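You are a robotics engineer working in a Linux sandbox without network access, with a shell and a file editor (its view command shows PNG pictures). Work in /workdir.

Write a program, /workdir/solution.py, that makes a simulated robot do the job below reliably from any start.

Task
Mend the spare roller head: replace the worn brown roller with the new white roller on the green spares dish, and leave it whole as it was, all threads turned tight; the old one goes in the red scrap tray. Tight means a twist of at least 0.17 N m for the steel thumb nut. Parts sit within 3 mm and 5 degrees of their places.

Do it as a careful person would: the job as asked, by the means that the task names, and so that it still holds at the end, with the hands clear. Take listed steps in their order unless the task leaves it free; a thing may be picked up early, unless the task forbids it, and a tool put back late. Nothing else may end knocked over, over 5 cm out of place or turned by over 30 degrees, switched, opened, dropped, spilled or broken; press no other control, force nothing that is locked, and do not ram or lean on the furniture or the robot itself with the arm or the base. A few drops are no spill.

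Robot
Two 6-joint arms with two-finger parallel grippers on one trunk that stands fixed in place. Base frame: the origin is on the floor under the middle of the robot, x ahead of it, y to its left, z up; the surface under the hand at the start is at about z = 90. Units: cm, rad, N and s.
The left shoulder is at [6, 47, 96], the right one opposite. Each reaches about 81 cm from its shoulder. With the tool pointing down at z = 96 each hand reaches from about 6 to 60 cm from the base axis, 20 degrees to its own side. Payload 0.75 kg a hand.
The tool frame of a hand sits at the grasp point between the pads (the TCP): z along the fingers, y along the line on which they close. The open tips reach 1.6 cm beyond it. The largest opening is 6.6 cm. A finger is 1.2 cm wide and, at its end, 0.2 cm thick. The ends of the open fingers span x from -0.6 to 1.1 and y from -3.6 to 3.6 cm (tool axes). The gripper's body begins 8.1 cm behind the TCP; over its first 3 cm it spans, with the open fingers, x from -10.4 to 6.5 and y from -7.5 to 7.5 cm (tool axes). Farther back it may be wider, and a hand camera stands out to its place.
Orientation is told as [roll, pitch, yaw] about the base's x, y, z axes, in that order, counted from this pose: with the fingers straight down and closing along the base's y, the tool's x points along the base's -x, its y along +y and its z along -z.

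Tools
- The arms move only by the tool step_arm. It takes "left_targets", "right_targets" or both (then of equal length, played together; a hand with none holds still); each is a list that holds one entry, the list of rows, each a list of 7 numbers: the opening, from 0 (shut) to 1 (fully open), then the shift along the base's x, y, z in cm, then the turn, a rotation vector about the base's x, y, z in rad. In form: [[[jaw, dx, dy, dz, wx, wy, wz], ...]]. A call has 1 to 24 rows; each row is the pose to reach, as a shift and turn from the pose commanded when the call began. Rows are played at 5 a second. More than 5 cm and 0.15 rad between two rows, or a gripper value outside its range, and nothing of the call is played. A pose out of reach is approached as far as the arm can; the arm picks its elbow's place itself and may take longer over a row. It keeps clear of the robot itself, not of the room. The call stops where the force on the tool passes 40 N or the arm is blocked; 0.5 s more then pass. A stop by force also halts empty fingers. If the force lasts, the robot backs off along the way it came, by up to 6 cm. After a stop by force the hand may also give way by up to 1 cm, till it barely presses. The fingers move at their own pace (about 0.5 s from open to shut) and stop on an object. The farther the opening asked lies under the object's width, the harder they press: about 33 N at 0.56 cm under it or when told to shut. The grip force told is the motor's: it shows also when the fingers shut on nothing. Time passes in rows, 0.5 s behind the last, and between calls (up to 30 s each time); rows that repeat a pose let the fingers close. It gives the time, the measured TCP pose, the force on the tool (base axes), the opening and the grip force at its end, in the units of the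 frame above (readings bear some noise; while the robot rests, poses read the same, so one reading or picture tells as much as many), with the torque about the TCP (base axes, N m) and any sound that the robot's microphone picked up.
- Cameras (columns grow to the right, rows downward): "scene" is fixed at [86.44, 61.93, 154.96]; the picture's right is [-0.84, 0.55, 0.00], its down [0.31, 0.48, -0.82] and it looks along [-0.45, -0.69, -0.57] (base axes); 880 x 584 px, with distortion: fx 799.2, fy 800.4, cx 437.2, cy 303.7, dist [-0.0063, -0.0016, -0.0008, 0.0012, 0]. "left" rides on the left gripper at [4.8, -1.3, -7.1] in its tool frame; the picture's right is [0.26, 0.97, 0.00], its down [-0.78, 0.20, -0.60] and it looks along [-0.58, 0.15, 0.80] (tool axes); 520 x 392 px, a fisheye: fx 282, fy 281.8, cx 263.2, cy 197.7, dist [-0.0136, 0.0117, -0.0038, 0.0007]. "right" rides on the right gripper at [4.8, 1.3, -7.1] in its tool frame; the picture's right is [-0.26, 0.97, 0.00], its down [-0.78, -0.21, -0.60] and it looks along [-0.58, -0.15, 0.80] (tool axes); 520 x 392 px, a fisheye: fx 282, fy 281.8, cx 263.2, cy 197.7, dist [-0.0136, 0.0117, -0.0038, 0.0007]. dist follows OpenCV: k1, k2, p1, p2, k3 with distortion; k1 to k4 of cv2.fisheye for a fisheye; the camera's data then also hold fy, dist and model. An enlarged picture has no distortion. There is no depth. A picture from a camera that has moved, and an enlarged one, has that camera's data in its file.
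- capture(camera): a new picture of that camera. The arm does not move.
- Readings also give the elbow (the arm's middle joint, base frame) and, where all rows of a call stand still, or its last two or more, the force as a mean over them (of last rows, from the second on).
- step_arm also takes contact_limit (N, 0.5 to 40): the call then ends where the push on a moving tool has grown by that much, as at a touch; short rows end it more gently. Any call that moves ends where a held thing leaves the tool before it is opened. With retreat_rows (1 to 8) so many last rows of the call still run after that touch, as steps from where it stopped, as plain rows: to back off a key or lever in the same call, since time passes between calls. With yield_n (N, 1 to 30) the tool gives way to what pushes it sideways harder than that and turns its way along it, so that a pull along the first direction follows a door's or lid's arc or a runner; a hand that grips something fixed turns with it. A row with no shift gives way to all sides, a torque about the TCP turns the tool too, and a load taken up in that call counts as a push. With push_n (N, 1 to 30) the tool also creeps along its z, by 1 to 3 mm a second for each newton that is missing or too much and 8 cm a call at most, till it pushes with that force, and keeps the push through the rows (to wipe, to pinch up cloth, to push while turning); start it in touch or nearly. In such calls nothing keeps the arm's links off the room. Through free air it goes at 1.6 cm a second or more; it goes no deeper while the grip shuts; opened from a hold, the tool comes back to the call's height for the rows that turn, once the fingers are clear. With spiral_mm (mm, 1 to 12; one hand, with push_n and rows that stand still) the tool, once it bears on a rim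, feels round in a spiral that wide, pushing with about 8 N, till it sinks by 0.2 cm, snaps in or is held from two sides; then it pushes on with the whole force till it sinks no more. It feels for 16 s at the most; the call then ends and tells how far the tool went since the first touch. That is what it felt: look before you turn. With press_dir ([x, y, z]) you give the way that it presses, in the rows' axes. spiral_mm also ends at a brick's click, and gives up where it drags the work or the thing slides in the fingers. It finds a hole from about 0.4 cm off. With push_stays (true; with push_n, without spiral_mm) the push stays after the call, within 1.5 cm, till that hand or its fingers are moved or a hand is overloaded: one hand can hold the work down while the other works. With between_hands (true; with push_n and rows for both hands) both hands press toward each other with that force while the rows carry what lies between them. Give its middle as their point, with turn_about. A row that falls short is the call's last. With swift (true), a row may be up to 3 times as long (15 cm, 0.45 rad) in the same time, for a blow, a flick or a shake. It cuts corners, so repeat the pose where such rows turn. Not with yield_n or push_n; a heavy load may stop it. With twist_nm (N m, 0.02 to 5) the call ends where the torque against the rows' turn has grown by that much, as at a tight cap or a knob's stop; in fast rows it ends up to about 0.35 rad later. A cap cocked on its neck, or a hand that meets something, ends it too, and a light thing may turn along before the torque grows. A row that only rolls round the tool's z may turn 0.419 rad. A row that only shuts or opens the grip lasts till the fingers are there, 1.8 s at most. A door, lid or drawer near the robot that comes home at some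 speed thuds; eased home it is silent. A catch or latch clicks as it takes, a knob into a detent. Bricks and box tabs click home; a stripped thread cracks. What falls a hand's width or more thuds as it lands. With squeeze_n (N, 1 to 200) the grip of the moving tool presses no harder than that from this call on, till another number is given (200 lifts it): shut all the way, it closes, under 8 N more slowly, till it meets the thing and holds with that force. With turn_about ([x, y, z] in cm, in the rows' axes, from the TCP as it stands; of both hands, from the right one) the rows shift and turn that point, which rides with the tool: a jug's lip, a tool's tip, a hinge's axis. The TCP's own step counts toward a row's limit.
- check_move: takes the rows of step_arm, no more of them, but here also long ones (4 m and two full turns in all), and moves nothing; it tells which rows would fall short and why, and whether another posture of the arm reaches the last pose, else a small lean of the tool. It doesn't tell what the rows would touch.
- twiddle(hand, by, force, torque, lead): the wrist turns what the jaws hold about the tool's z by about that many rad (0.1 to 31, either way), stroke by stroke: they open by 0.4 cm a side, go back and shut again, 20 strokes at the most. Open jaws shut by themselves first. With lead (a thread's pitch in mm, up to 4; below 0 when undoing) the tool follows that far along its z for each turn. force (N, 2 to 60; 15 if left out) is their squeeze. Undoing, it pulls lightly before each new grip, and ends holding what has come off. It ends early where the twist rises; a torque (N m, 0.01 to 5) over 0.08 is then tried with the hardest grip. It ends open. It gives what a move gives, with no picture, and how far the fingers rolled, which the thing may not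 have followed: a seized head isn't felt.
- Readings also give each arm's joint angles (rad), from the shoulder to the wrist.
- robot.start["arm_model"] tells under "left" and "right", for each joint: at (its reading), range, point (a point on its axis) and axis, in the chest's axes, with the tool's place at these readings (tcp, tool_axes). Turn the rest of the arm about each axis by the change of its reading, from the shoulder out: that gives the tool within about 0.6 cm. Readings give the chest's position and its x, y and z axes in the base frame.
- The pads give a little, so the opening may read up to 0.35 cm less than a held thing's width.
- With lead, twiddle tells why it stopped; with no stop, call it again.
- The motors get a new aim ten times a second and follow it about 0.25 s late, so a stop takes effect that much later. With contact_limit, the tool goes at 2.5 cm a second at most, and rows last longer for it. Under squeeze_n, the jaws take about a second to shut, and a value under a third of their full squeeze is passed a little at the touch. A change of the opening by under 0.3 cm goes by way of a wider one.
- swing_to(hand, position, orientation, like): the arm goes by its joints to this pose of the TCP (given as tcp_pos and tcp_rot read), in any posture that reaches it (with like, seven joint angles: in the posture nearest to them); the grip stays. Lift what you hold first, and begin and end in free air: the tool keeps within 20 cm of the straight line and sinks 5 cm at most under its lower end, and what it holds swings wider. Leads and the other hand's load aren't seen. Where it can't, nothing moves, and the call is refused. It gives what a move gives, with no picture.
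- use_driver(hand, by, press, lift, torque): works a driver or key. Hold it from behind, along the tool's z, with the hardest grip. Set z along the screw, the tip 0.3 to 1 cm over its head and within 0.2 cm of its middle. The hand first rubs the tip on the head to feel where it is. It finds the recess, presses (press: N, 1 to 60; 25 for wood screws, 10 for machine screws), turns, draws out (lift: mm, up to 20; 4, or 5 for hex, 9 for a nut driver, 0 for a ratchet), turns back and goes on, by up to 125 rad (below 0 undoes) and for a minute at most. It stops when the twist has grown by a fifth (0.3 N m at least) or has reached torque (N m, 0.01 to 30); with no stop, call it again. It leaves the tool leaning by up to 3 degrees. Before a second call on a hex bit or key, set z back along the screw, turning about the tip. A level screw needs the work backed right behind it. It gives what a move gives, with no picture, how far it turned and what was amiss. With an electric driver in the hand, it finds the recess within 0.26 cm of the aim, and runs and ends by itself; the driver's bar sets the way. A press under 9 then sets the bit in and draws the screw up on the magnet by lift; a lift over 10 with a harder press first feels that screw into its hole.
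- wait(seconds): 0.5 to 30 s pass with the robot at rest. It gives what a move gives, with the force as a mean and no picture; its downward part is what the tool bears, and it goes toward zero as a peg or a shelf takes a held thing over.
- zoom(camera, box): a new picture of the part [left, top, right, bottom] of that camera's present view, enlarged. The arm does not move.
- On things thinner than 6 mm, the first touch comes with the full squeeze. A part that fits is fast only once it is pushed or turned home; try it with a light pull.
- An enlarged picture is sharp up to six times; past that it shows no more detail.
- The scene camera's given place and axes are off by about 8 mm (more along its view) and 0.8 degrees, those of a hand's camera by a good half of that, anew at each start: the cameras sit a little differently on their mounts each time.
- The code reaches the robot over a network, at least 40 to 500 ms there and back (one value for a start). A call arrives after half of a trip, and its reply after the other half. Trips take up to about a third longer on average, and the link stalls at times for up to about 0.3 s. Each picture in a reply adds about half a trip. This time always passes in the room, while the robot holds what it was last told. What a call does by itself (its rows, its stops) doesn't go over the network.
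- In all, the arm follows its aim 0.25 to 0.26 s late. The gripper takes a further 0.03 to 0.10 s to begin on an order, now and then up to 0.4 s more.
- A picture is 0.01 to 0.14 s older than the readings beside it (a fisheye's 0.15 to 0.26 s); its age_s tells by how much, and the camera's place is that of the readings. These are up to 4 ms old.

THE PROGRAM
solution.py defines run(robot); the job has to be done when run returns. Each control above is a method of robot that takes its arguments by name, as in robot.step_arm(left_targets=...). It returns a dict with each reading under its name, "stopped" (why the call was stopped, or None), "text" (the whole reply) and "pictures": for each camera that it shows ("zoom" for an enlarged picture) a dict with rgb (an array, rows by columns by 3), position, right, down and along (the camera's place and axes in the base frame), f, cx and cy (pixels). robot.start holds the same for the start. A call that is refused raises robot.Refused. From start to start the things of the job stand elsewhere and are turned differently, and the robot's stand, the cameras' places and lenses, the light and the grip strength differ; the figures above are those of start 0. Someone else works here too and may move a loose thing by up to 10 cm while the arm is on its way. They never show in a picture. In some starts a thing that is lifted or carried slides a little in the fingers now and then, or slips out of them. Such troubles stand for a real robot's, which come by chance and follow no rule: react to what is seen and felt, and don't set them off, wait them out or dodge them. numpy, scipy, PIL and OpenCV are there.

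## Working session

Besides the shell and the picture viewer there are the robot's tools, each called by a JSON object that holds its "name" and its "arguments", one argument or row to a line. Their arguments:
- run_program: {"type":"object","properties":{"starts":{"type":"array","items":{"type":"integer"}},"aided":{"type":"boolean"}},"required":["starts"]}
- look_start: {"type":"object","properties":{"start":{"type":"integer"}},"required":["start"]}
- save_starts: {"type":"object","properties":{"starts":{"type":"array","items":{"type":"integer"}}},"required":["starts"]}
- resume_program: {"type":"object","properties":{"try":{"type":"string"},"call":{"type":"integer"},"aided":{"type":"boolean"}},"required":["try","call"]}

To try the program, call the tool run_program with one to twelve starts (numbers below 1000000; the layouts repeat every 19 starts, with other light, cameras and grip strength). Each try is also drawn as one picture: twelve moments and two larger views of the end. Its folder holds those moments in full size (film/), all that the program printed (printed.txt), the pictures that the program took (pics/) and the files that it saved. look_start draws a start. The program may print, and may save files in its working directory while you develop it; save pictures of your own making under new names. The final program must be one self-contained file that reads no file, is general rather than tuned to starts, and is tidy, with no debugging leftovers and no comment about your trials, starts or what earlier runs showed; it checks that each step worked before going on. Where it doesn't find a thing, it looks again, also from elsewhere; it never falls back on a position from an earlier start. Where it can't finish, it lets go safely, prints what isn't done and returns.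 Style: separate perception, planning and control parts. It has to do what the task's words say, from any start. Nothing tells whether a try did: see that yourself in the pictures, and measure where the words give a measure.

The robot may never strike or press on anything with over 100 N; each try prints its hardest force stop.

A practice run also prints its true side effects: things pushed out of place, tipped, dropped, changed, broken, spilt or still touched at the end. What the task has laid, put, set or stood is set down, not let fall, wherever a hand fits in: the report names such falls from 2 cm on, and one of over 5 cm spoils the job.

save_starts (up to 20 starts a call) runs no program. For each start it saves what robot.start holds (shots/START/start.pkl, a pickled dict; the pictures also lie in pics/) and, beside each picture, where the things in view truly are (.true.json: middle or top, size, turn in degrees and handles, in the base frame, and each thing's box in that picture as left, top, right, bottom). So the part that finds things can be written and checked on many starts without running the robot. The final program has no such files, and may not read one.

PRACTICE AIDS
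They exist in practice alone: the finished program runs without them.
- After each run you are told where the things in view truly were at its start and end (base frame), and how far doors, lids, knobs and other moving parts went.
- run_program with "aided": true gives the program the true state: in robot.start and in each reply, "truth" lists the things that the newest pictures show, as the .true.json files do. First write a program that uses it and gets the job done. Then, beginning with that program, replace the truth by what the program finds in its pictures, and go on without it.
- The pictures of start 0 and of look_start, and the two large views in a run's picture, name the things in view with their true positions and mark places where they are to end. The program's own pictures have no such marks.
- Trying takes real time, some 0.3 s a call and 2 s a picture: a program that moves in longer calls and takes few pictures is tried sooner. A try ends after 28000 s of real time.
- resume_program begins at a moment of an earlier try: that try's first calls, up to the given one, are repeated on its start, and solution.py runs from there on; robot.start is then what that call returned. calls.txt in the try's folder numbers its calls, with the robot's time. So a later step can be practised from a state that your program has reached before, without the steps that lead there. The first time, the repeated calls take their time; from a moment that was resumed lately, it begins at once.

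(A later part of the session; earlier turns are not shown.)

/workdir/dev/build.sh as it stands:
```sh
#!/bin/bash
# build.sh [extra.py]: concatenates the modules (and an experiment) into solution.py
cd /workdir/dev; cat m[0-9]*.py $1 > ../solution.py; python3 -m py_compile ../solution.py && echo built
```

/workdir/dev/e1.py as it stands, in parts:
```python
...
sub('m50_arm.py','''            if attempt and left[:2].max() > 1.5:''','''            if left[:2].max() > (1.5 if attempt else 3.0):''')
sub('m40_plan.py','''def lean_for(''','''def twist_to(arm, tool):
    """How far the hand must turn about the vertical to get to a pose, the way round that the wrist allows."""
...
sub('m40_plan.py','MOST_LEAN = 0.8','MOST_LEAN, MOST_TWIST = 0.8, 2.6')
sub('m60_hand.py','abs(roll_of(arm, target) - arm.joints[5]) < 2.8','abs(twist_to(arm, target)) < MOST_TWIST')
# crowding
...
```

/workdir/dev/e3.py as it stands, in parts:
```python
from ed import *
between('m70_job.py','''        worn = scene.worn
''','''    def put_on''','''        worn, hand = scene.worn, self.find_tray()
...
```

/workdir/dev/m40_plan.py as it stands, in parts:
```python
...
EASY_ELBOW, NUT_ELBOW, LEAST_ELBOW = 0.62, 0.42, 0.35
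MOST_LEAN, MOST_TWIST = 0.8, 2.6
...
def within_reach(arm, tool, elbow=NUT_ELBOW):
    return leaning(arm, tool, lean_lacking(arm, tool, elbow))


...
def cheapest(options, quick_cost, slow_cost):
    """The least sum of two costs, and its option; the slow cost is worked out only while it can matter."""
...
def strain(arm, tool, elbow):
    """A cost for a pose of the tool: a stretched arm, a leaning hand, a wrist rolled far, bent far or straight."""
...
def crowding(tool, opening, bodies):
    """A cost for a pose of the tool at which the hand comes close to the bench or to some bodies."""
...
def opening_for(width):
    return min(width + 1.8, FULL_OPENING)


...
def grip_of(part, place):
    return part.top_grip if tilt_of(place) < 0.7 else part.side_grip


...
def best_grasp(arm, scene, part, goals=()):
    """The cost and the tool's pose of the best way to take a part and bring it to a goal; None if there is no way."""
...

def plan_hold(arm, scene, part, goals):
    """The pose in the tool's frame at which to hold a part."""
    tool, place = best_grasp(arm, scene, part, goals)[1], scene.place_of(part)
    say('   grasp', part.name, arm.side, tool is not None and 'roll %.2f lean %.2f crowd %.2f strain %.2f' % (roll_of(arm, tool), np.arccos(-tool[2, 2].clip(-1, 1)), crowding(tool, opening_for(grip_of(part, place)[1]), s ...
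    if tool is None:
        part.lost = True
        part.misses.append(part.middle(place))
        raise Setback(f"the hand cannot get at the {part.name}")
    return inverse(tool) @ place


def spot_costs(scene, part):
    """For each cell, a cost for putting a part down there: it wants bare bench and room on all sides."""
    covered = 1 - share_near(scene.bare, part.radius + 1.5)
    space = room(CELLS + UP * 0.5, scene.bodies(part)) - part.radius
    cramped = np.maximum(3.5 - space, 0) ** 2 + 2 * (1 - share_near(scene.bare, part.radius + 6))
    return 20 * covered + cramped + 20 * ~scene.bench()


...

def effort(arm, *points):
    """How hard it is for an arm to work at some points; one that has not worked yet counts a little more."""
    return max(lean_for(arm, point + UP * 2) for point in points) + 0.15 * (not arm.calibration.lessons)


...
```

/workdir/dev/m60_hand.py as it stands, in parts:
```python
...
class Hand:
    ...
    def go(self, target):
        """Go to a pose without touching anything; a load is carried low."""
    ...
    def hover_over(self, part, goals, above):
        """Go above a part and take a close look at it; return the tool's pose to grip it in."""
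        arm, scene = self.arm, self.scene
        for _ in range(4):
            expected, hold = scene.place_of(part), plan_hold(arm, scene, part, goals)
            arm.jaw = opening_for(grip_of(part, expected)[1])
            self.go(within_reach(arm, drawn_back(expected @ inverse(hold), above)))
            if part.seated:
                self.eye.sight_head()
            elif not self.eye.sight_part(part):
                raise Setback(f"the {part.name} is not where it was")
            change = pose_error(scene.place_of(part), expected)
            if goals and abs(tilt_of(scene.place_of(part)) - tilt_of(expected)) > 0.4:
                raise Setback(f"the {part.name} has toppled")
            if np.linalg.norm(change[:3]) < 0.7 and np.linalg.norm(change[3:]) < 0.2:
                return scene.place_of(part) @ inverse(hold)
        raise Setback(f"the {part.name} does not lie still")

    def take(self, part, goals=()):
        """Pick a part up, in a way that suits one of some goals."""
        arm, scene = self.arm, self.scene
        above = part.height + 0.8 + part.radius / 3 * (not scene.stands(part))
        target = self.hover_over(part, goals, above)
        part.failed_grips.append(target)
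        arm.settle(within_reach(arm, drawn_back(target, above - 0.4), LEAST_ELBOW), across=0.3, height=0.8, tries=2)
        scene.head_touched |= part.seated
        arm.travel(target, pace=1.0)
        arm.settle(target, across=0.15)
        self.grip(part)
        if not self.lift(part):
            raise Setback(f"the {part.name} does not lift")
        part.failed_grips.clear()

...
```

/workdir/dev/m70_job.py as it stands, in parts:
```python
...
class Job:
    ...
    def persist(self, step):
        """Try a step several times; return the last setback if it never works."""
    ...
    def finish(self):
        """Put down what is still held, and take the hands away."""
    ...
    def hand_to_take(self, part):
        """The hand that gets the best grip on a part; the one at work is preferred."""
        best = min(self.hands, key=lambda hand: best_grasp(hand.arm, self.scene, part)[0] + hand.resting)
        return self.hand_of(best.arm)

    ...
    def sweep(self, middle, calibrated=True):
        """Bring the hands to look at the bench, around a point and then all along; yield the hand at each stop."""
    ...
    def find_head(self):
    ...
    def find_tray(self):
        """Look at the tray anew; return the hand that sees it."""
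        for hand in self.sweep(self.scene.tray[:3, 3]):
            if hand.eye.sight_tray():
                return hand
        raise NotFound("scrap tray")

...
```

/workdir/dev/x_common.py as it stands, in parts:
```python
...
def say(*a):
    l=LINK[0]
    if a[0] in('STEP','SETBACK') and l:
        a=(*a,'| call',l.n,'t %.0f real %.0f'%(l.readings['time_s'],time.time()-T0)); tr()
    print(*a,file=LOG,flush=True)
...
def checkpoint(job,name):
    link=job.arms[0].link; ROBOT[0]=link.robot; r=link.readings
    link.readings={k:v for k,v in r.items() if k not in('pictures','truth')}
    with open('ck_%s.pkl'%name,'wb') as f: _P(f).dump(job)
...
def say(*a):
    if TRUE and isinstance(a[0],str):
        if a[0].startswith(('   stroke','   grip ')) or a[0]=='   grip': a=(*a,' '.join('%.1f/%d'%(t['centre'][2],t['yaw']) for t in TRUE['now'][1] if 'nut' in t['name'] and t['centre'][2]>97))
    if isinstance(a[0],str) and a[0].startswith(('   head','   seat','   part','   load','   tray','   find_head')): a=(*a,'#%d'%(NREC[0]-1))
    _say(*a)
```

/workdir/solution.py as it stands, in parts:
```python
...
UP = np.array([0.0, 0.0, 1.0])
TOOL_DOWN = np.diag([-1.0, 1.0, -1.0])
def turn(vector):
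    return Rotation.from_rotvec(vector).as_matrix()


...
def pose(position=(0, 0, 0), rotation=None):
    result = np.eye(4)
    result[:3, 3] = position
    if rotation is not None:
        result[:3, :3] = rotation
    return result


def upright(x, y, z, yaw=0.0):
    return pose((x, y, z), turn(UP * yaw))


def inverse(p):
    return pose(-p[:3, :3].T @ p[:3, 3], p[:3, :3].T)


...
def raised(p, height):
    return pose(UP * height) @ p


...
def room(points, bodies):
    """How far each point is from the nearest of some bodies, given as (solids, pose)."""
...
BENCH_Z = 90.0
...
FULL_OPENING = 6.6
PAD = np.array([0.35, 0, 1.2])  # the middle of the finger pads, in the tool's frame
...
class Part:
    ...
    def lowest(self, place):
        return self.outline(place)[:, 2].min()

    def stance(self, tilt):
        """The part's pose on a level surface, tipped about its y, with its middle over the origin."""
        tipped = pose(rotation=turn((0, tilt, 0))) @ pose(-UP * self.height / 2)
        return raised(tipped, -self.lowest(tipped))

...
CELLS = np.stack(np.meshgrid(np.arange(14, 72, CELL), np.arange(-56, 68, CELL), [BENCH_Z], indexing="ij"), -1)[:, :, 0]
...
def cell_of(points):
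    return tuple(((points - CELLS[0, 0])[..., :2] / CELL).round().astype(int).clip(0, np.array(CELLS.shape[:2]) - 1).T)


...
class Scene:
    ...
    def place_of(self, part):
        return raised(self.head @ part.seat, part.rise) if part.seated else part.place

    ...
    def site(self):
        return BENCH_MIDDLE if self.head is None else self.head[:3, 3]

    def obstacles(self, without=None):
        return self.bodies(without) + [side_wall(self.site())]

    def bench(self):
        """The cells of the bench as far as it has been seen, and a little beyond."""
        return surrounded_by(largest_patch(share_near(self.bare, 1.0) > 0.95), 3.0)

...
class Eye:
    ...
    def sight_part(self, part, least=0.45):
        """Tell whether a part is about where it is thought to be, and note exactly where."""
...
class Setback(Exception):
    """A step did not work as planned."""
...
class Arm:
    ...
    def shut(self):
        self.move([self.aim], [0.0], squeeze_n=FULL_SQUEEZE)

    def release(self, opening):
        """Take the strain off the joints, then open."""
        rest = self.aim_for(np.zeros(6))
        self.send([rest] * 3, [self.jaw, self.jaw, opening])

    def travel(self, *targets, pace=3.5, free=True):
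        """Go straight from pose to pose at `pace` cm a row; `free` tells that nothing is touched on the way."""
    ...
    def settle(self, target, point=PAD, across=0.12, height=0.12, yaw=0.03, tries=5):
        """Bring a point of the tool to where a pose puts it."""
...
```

```bash
cd /workdir/dev; mkdir -p old8; cp m[0-9]*.py old8/
python - <<'E'
def sub(f,a,b):
    s=open(f).read(); assert s.count(a)==1,(f,a,s.count(a)); open(f,'w').write(s.replace(a,b))
s=open('m40_plan.py').read()
i=s.index('def plan_hold('); j=s.index('def spot_costs(')
s=s[:i]+'''def plan_hold(arm, scene, part, goals):
    """The pose in the tool's frame at which to hold a part; None if there is no way."""
    tool = best_grasp(arm, scene, part, goals)[1]
    return None if tool is None else inverse(tool) @ scene.place_of(part)


'''+s[j:]
open('m40_plan.py','w').write(s)
sub('m40_plan.py','def effort(arm, *points):','''def plan_drag(arm, scene, part):
    """For a small part without room for a proper grip: the tool's pose and opening to pinch it, and a shift to
    a free place of the bench. None if there is no way."""
    place, bodies, spots = scene.place_of(part), scene.obstacles(part), spot_costs(scene, part)
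    middle, opening = part.middle(place), np.hypot(2 * part.radius, part.height) + 1.4
    if part.seated or opening > FULL_OPENING:
        return None
    headings, space = turn(np.arange(24)[:, None] * np.pi / 12 * UP), room(middle, bodies)
    tools = [pose(middle, heading @ turn((0, -lean, 0)) @ TOOL_DOWN) @ pose(-PAD)
             for heading in headings for lean in np.arange(0, MOST_LEAN, 0.08)]
    pinch_cost, tool = cheapest(tools, lambda tool: strain(arm, tool, LEAST_ELBOW),
                                lambda tool: crowding(tool, opening, bodies))

    def cost_there(shift):
        return spots[cell_of(middle + shift)] + strain(arm, pose(shift) @ tool, NUT_ELBOW) + 0.1 * np.linalg.norm(shift)

    def cost_on_way(shift):
        return max(crowding(pose(step) @ tool, opening, bodies) + 20 * max(space - room(middle + step, bodies), 0)
                   for step in np.linspace(0, shift, 7)[1:])

    shifts = [length * heading[:, 0] for heading in headings for length in (5, 8, 11)]
    shift_cost, shift = cheapest(shifts, cost_there, cost_on_way)
    say('   drag', part.name, arm.side, 'costs %.2f %.2f' % (pinch_cost, shift_cost), tool[:3, 2], shift, crowding(tool, opening, bodies))
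    if pinch_cost > 8 or shift_cost > 16:
        return None
    return tool, opening, shift + UP * (BENCH_Z - part.lowest(place))


def effort(arm, *points):''')
sub('m60_hand.py','''            arm.jaw = opening_for(grip_of(part, expected)[1])
''','''            if hold is None:
                self.drag_clear(part)
                raise Setback(f"there was no room to grip the {part.name}")
            arm.jaw = opening_for(grip_of(part, expected)[1])
''')
sub('m60_hand.py','''    def take(self, part, goals=()):''','''    def drag_clear(self, part):
        """Pinch a part that is hemmed in, whichever way it lies, and draw it to a free place."""
        arm, place, plan = self.arm, self.scene.place_of(part), plan_drag(self.arm, self.scene, part)
        if plan is None:
            part.lost = True
            part.misses.append(part.middle(place))
            raise Setback(f"the hand cannot get at the {part.name}")
        target, opening, shift = plan
        hover, arm.jaw = within_reach(arm, target @ pose((0, 0, -part.height - 1.5)), LEAST_ELBOW), opening
        self.go(within_reach(arm, target @ pose((0, 0, -part.height - 4.0))))
        arm.travel(hover, pace=1.0)
        if not self.eye.sight_part(part):
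            raise Setback(f"the {part.name} is not where it was")
        seen = pose(part.middle(part.place) - part.middle(place))
        arm.settle(seen @ hover, across=0.3, height=0.8, tries=2)
        target, self.scene.head_touched = seen @ target, True
        arm.travel(target, pace=1.0)
        arm.settle(target, across=0.15)
        arm.shut()
        say('   pinched', arm.opening)
        if arm.opening < 1.0:
            part.lost = True
            raise Setback(f"the fingers missed the {part.name}")
        part.place, end = pose(shift) @ part.place, pose(shift) @ target
        arm.travel(raised(target, 0.6), raised(end, 0.6 - shift[2]), raised(end, 0.2), pace=1.0, free=False)
        arm.release(opening)
        arm.travel(within_reach(arm, raised(arm.tool, part.height + 1.0)), pace=1.0)
        self.eye.sight_part(part)

    def take(self, part, goals=()):''')
sub('m70_job.py','''        """The hand that gets the best grip on a part; the one at work is preferred."""
        best = min(self.hands, key=lambda hand: best_grasp(hand.arm, self.scene, part)[0] + hand.resting)
''','''        """The hand that gets the best grip on a part, or else reaches it best; the one at work is preferred."""
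        best = min(self.hands, key=lambda hand: (best_grasp(hand.arm, self.scene, part)[0] + hand.resting,
                                                 effort(hand.arm, self.scene.place_of(part)[:3, 3])))
''')
E
cat > x_hem.py <<'E'


class Proxy:
    def __init__(self,robot): self.r=robot; self.start=pickle.load(open('/workdir/shots/98/start.pkl','rb'))
    def __getattr__(self,n): return getattr(self.r,n)
def run(robot):
    job=Job(Proxy(robot)); link=LINK[0]=job.arms[0].link; link.readings=robot.start
    for a in job.arms: a.aim=a.reading
    sc=job.scene; sc.new.lost=False
    for n in sc.nuts: n.seated=False
    job.hands[1].resting=True
    try:
        say('STEP','setup'); job.find_head()
        for count,hand in enumerate(job.sweep(sc.site())):
            view=hand.eye.view()
            if sc.tray is None: sc.tray=find_tray(view)
            if count>=4: break
        sc.nuts[0].place=pose((45.0,23.5,BENCH_Z)); sc.nuts[1].place=pose((43.4,17.8,BENCH_Z)); sc.nuts[1].lost=True
        say('STEP','stand'); checkpoint(job,0)
        print(job.persist(partial(job.stand_up,sc.nuts[1])))
        say('STEP','end'); job.finish()
    except BaseException: say(traceback.format_exc()); print('crash')
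E
cat > /tmp/off.py <<'E'
import pickle,glob,time,numpy as np
np.set_printoptions(precision=2,suppress=True)
g={'say':print,'__name__':'sol'}
exec(''.join(open(f).read() for f in sorted(glob.glob('/workdir/dev/m[0-9]*.py'))),g)
globals().update({k:v for k,v in g.items() if not k.startswith('__')})
class R: start=pickle.load(open('/workdir/shots/3/start.pkl','rb'))
job=Job(R); sc=job.scene; sc.head=upright(42.9,10,90,0); sc.head_lost=False; sc.new.lost=False
for n in sc.nuts: n.seated=False
sc.nuts[0].place=pose((45,23.5,90)); sc.tray=upright(50.6,-6.7,90,-.5)
C=CELLS; sc.bare=(C[...,0]>33)&(C[...,0]<57)&(room(C+UP*.5,sc.bodies())>.5)
n=sc.nuts[1]
for xy,yaw in (((43.4,18.0),2.4),((43.4,18.0),0),((40,2.0),0.3),((37.2,10),1.57),((48.7,12),1.3)):
    n.place=upright(*xy,90,yaw)@n.stance(np.pi/2)
    for a in job.arms:
        t=time.process_time(); c=best_grasp(a,sc,n)[0]; p=plan_drag(a,sc,n); print(xy,a.side,'grasp %.1f'%c,p is not None,'%.1fs'%(time.process_time()-t))
E
python /tmp/off.py; ./build.sh "x_common.py x_hem.py"
```

```text
   drag thumb nut left costs 0.70 2.60 [-0.   -0.53 -0.85] [11.  0.  0.] 0
(43.4, 18.0) left grasp inf True 0.6s
   drag thumb nut right costs 43.00 41.98 [ 0.02 -0.08 -1.  ] [-8.  0.  0.] 13.490888477842297
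(43.4, 18.0) right grasp inf False 0.6s
   drag thumb nut left costs 0.70 2.60 [-0.   -0.53 -0.85] [11.  0.  0.] 0
(43.4, 18.0) left grasp inf True 0.5s
   drag thumb nut right costs 43.00 41.98 [ 0.02 -0.08 -1.  ] [-8.  0.  0.] 13.490888477842297
(43.4, 18.0) right grasp inf False 0.7s
   drag thumb nut left costs 3.07 4.25 [ 0.08  0.14 -0.99] [-3.54 -3.54  0.  ] 0.7389531340217674
(40, 2.0) left grasp inf True 0.5s
   drag thumb nut right costs 0.45 1.07 [ 0.1   0.38 -0.92] [-0. -5.  0.] 0
(40, 2.0) right grasp inf True 0.4s
   drag thumb nut left costs 0.69 2.70 [ 0.53  0.   -0.85] [ 0. 11.  0.] 0
(37.2, 10) left grasp inf True 0.4s
   drag thumb nut right costs 1.70 3.70 [ 0.64  0.17 -0.75] [ -0. -11.   0.] 0.8593129169223435
(37.2, 10) right grasp inf True 0.4s
   drag thumb nut left costs 5.86 7.95 [-0.16  0.   -0.99] [3.54 3.54 0.  ] 1.6085972274701303
(48.7, 12) left grasp inf True 0.5s
   drag thumb nut right costs 28.56 24.01 [-0.16  0.   -0.99] [ 5.5  -9.53  0.  ] 1.6085972274701303
(48.7, 12) right grasp inf False 0.5s
built
```

```bash
cd /workdir/dev; python - <<'E'
def sub(f,a,b):
    s=open(f).read(); assert s.count(a)==1,(f,a,s.count(a)); open(f,'w').write(s.replace(a,b))
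sub('m40_plan.py','''    """For a small part without room for a proper grip: the tool's pose and opening to pinch it, and a shift to
    a free place of the bench. None if there is no way."""
''','''    """How to get a small part to a free place when there is no room for a proper grip; None if there is no way.

    It gives the tool's pose and opening to pinch the part, and the shifts from there: off what it touches, across
    and down.
    """
''')
sub('m40_plan.py','''    headings, space = turn(np.arange(24)[:, None] * np.pi / 12 * UP), room(middle, bodies)
''','''    headings, space = turn(np.arange(24)[:, None] * np.pi / 12 * UP), room(middle, bodies)
    ease = max(0.8 * (headings[:, :, 0] + UP), key=lambda shift: room(middle + shift, bodies))
''')
sub('m40_plan.py','''np.linspace(0, shift, 7)[1:])''','''np.linspace(ease, shift + 0.8 * UP, 6))''')
sub('m40_plan.py','''    return tool, opening, shift + UP * (BENCH_Z - part.lowest(place))
''','''    return tool, opening, (ease, shift + 0.8 * UP, shift + UP * (BENCH_Z + 0.1 - part.lowest(place)))
''')
sub('m60_hand.py','''        target, opening, shift = plan
''','''        target, opening, shifts = plan
''')
sub('m60_hand.py','''        part.place, end = pose(shift) @ part.place, pose(shift) @ target
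        arm.travel(raised(target, 0.6), raised(end, 0.6 - shift[2]), raised(end, 0.2), pace=1.0, free=False)
''','''        part.place = pose(shifts[-1]) @ part.place
        arm.travel(*(pose(shift) @ target for shift in shifts), pace=1.0, free=False)
        arm.settle(pose(shifts[-1]) @ target, across=0.5, height=0.2, tries=2)
''')
E
python /tmp/off.py | head -8; ./build.sh "x_common.py x_hem.py"
```

```text
   drag thumb nut left costs 0.70 2.00 [-0.   -0.53 -0.85] [-6.93  4.    0.  ] 0
(43.4, 18.0) left grasp inf True 0.5s
   drag thumb nut right costs 43.00 54.72 [ 0.02 -0.08 -1.  ] [-8.  0.  0.] 13.490888477842297
(43.4, 18.0) right grasp inf False 0.9s
   drag thumb nut left costs 0.70 2.00 [-0.   -0.53 -0.85] [-6.93  4.    0.  ] 0
(43.4, 18.0) left grasp inf True 0.5s
   drag thumb nut right costs 43.00 54.72 [ 0.02 -0.08 -1.  ] [-8.  0.  0.] 13.490888477842297
(43.4, 18.0) right grasp inf False 0.9s
built
```

{"name": "resume_program", "arguments": {
  "try": "043_start98",
  "call": 301,
  "aided": true
}}

```text
start 98: the program ran to its end; ended at 860 s after 147 calls; force stops 0; side effects: none; picture: runs/045_start98/film.png
truly, at the start (base frame, cm): white roller middle [41.4, -0.9, 91.1], turned 18.0 degrees; white roller middle [44.1, 8.2, 94.7], turned -90.0 degrees; white roller middle [44.1, 11.8, 94.7], turned -90.0 degrees; black rotor plate middle [43.0, 10.0, 96.8], turned -90.0 degrees; clear head cover middle [43.0, 10.0, 97.0], turned -90.0 degrees; steel thumb nut middle [43.0, 15.2, 98.2], turned -90.0 degrees; steel thumb nut middle [43.0, 4.8, 98.2], turned -90.0 degrees; worn brown roller middle [40.9, 10.0, 94.7], turned -90.0 degrees; red scrap tray top [50.6, -6.7, 90.4], turned -119.0 degrees; green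 spares dish middle [39.1, -8.6, 90.4], turned -91.0 degrees; spare roller head middle [43.0, 10.0, 94.2], turned -90.0 degrees; red scrap tray middle [50.6, -6.7, 91.2], turned -119.0 degrees; pump plug middle [55.7, -37.7, 107.0], turned -90.0 degrees
truly, at the end (base frame, cm): white roller middle [40.8, 10.0, 94.7], turned -13.0 degrees; white roller middle [43.9, 8.2, 94.7], turned -91.0 degrees; white roller middle [43.9, 11.8, 94.7], turned -91.0 degrees; black rotor plate middle [42.9, 10.0, 96.8], turned -92.0 degrees; clear head cover middle [42.9, 9.9, 97.0], turned -91.0 degrees; steel thumb nut middle [45.0, 23.5, 90.8], turned 128.0 degrees; steel thumb nut middle [53.5, 29.2, 90.8], turned -35.0 degrees; worn brown roller middle [51.0, -6.6, 91.5], turned 177.0 degrees; red scrap tray top [50.6, -6.7, 90.4], turned -119.0 degrees; pump plug middle [55.7, -37.7, 107.0], turned -90.0 degrees; spare roller head middle [42.9, 10.0, 94.2], turned -91.0 degrees; green spares dish middle [39.1, -8.6, 90.4], turned -91.0 degrees; red scrap tray middle [50.6, -6.7, 91.2], turned -119.0 degrees
Setback: the thumb nut is nowhere to be seen.
Setback: there was no room to grip the thumb nut.
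None
```

```bash
cd /workdir; grep -v "^      s" runs/045_start98/log.txt | cut -c1-230 | tail -90
```

```text
   head sup 0.54 1173 [ 0.082 -0.081 -0.021] [-0.175 -0.22  -0.293] False #35
   seat thumb nut sup 0.06 121 [-0.002 -0.004  0.714 -0.    -0.     0.   ] [189. 192. 182.] #36
      fit same 0.39 167
      fit resting 0.25 153 tilt 1.57
      fit leaning 0.32 139 tilt 1.54 z 99.40
   part thumb nut sup 0.39 167 tilt 1.77 [46.159  2.015 99.173] [ 0.386 -0.576  0.058 -0.225 -0.395  0.065] [143.   46.5  45. ] #39
      fit same 0.39 247
      fit resting 0.13 235 tilt 1.57
      fit leaning 0.19 198 tilt 0.77 z 97.37
   part thumb nut sup 0.39 247 tilt 2.01 [41.958 12.983 97.636] [ 0.092  0.108 -0.324  2.703  0.007  1.269] [246. 243. 241.] #40
      fit same 0.17 255
      fit resting 0.11 264 tilt 3.14
      fit leaning 0.24 197 tilt 0.14 z 97.21
   part thumb nut sup 0.17 255 tilt 1.35 [38.55  10.434 98.644] [-0.213  0.307 -0.218  2.036 -0.173  0.375] [73. 78. 86.] #41
      fit same 0.23 202
      fit resting 0.16 196 tilt 0.00
      fit leaning 0.24 198 tilt 1.04 z 96.82
   part thumb nut sup 0.23 202 tilt 1.17 [41.104 10.124 98.148] [-0.1    0.127  0.127  0.223  0.     0.063] [129. 136. 139.] #42
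   head sup 0.49 1279 [-0.061  0.043  0.043] [0.16  0.231 0.359] False #43
   seat thumb nut sup 0.09 196 [-0.035 -0.058  0.181  0.    -0.    -0.   ] [254. 254. 254.] #44
      fit same 0.52 214
      fit resting 0.11 236 tilt 3.13
      fit leaning 0.00 0 tilt 2.50 z 111.01
   part thumb nut sup 0.52 214 tilt 1.14 [42.917  4.858 97.371] [-0.168  0.168  0.247  0.322  0.012  0.15 ] [254. 251. 249.] #47
      fit same 0.41 209
      fit resting 0.15 139 tilt 0.00
      fit leaning 0.25 215 tilt 0.90 z 93.06
   part thumb nut sup 0.41 209 tilt 1.64 [39.892  4.444 93.321] [-0.015 -0.032 -0.037 -0.01  -0.471  0.034] [123. 128. 138.] #48
      fit same 0.05 182
      fit resting 0.08 266 tilt 3.13
      fit leaning 0.10 241 tilt 1.93 z 95.33
   part thumb nut sup 0.08 266 tilt 3.13 [42.609  2.547 95.964] [-0.549 -0.079  1.381 -2.948  0.167 -0.428] [213. 204. 197.] #49
      fit same 0.17 121
      fit resting 0.29 213 tilt 1.57
      fit leaning 0.32 129 tilt 0.64 z 94.51
   part thumb nut sup 0.29 213 tilt 1.57 [40.583  9.431 95.943] [-0.232  0.626  1.084 -1.976  0.257 -1.721] [116. 114. 117.] #50
      fit same 0.74 215
   part thumb nut sup 0.74 215 tilt 1.59 [43.849 18.009 91.374] [ 0.111 -0.105 -0.048  1.307 -1.443 -0.012] [166. 155. 135.] #55
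      fit same 0.63 240
      fit resting 0.63 238 tilt 1.58
      fit leaning 0.64 240 tilt 1.59 z 90.00
   part thumb nut sup 0.63 240 tilt 1.59 [43.842 18.015 91.253] [-0.004  0.008 -0.12  -0.    -0.001  0.005] [133.5 124.  105. ] #56
   drag thumb nut left costs 0.75 1.82 [-0.    -0.531 -0.847] [10.625  2.847  0.   ] 0.04997082798877095
      fit same 0.67 211
      fit resting 0.67 209 tilt 1.56
      fit leaning 0.66 210 tilt 1.55 z 90.10
   part thumb nut sup 0.67 211 tilt 1.59 [43.838 18.231 91.342] [0.012 0.23  0.086 0.002 0.002 0.026] [145. 136. 116.] #57
   pinched 2.41
      fit same 0.19 209
      fit resting 0.56 241 tilt 1.56
      fit leaning 0.58 241 tilt 1.55 z 89.77
   part thumb nut sup 0.56 241 tilt 1.56 [54.391 21.1   91.121] [ 0.181  0.641 -0.332  0.178 -0.043  0.861] [187.5 183.5 184. ] #58
   truth#110 roller(40.8,10.0,94.7)/-13/0 roller(43.9,8.2,94.7)/-91/0 roller(43.9,11.8,94.7)/-91/0 plate(42.9,10.0,96.8)/-92/0 cover(42.9,9.9,97.0)/-91/0 nut(45.0,23.5,90.8)/128/0 nut(54.0,20.9,91.3)/-88/90 brown(51.0,-6.6,91.5)/1
SETBACK there was no room to grip the thumb nut | call 110 t 803 real 1419
      fit same 0.64 210
      fit resting 0.68 213 tilt 1.59
      fit leaning 0.70 213 tilt 1.60 z 90.08
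   part thumb nut sup 0.68 213 tilt 1.59 [54.374 21.177 91.26 ] [-0.016  0.063  0.161  0.001 -0.028 -0.018] [152.5 142.  120.5] #59
   gripped thumb nut 2.36 33.0
   lifted [-0.047 -0.11   1.143] of 1.00 [ 1.4 -0.1 -3.6] 2.36
   load thumb nut sup 0.70 153 [ 0.135 -0.029  0.084 -0.02   0.003 -0.   ] 2.36 #60
   spot cost 0.48 [54.  29.2 90. ]
   low route [[0.0, 4.699999809265137], [2.0, 4.599999904632568], [5.0, 0.800000011920929], [9.0, 0.800000011920929]]
   vivid 77 0
   load thumb nut sup 0.71 153 [ 0.008 -0.006  0.008 -0.002 -0.004 -0.   ] 2.36 #61
   went 0.09
   down [ 0.124  0.019  0.171 -0.001  0.     0.002]
      fit same 0.68 213
      fit resting 0.69 212 tilt 1.59
      fit leaning 0.72 213 tilt 1.60 z 90.22
   part thumb nut sup 0.68 213 tilt 1.59 [54.133 29.364 91.455] [ 0.013  0.159  0.076 -0.006 -0.022  0.016] [165. 155. 134.] #62
      fit same 0.67 196
      fit resting 0.66 196 tilt 1.57
      fit leaning 0.68 196 tilt 1.61 z 90.19
   part thumb nut sup 0.67 196 tilt 1.60 [54.13  29.391 91.433] [ 0.001  0.044 -0.014 -0.003 -0.009  0.022] [167. 156. 137.] #63
   gripped thumb nut 2.39 32.9
   lifted [ 0.066 -0.076  1.295] of 1.00 [-0.2  0.3 -4.2] 2.39
   load thumb nut sup 0.63 152 [-0.01  -0.001  0.085  0.027  0.026 -0.   ] 2.39 #64
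   spot cost 0.03 [53.6 29.6 90. ]
   low route [[0.0, 0.5], [16.0, 0.10000000149011612]]
   vivid 14 0
   load thumb nut sup 0.60 152 [ 0.01   0.03  -0.116  0.001 -0.005  0.   ] 2.39 #65
   went 0.05
   down [ 0.119 -0.162  0.021 -0.     0.003  0.001]
      fit same 0.59 186
      fit resting 0.58 187 tilt 0.00
      fit leaning 0.66 190 tilt 0.06 z 89.96
   part thumb nut sup 0.59 186 tilt 0.00 [53.774 29.54  90.806] [-0.004  0.001 -0.125  0.003 -0.001  0.   ] [169. 167. 169.] #66
   truth#145 roller(40.8,10.0,94.7)/-13/0 roller(43.9,8.2,94.7)/-91/0 roller(43.9,11.8,94.7)/-91/0 plate(42.9,10.0,96.8)/-92/0 cover(42.9,9.9,97.0)/-91/0 nut(45.0,23.5,90.8)/128/0 nut(53.5,29.2,90.8)/-35/0 brown(51.0,-6.6,91.5)/17
STEP end | call 145 t 855 real 1530
```

```bash
cd /workdir/dev; python final.py; cp ../solution.py final_046.py; diff final_042.py final_046.py | grep -c '^[<>]'; awk 'length>120' ../solution.py | wc -l; grep -c "say(" ../solution.py; python -m py_compile ../solution.py && echo ok
```

```text
local samples {'eye'}
undefined set()
2524 lines
78
0
0
ok
```

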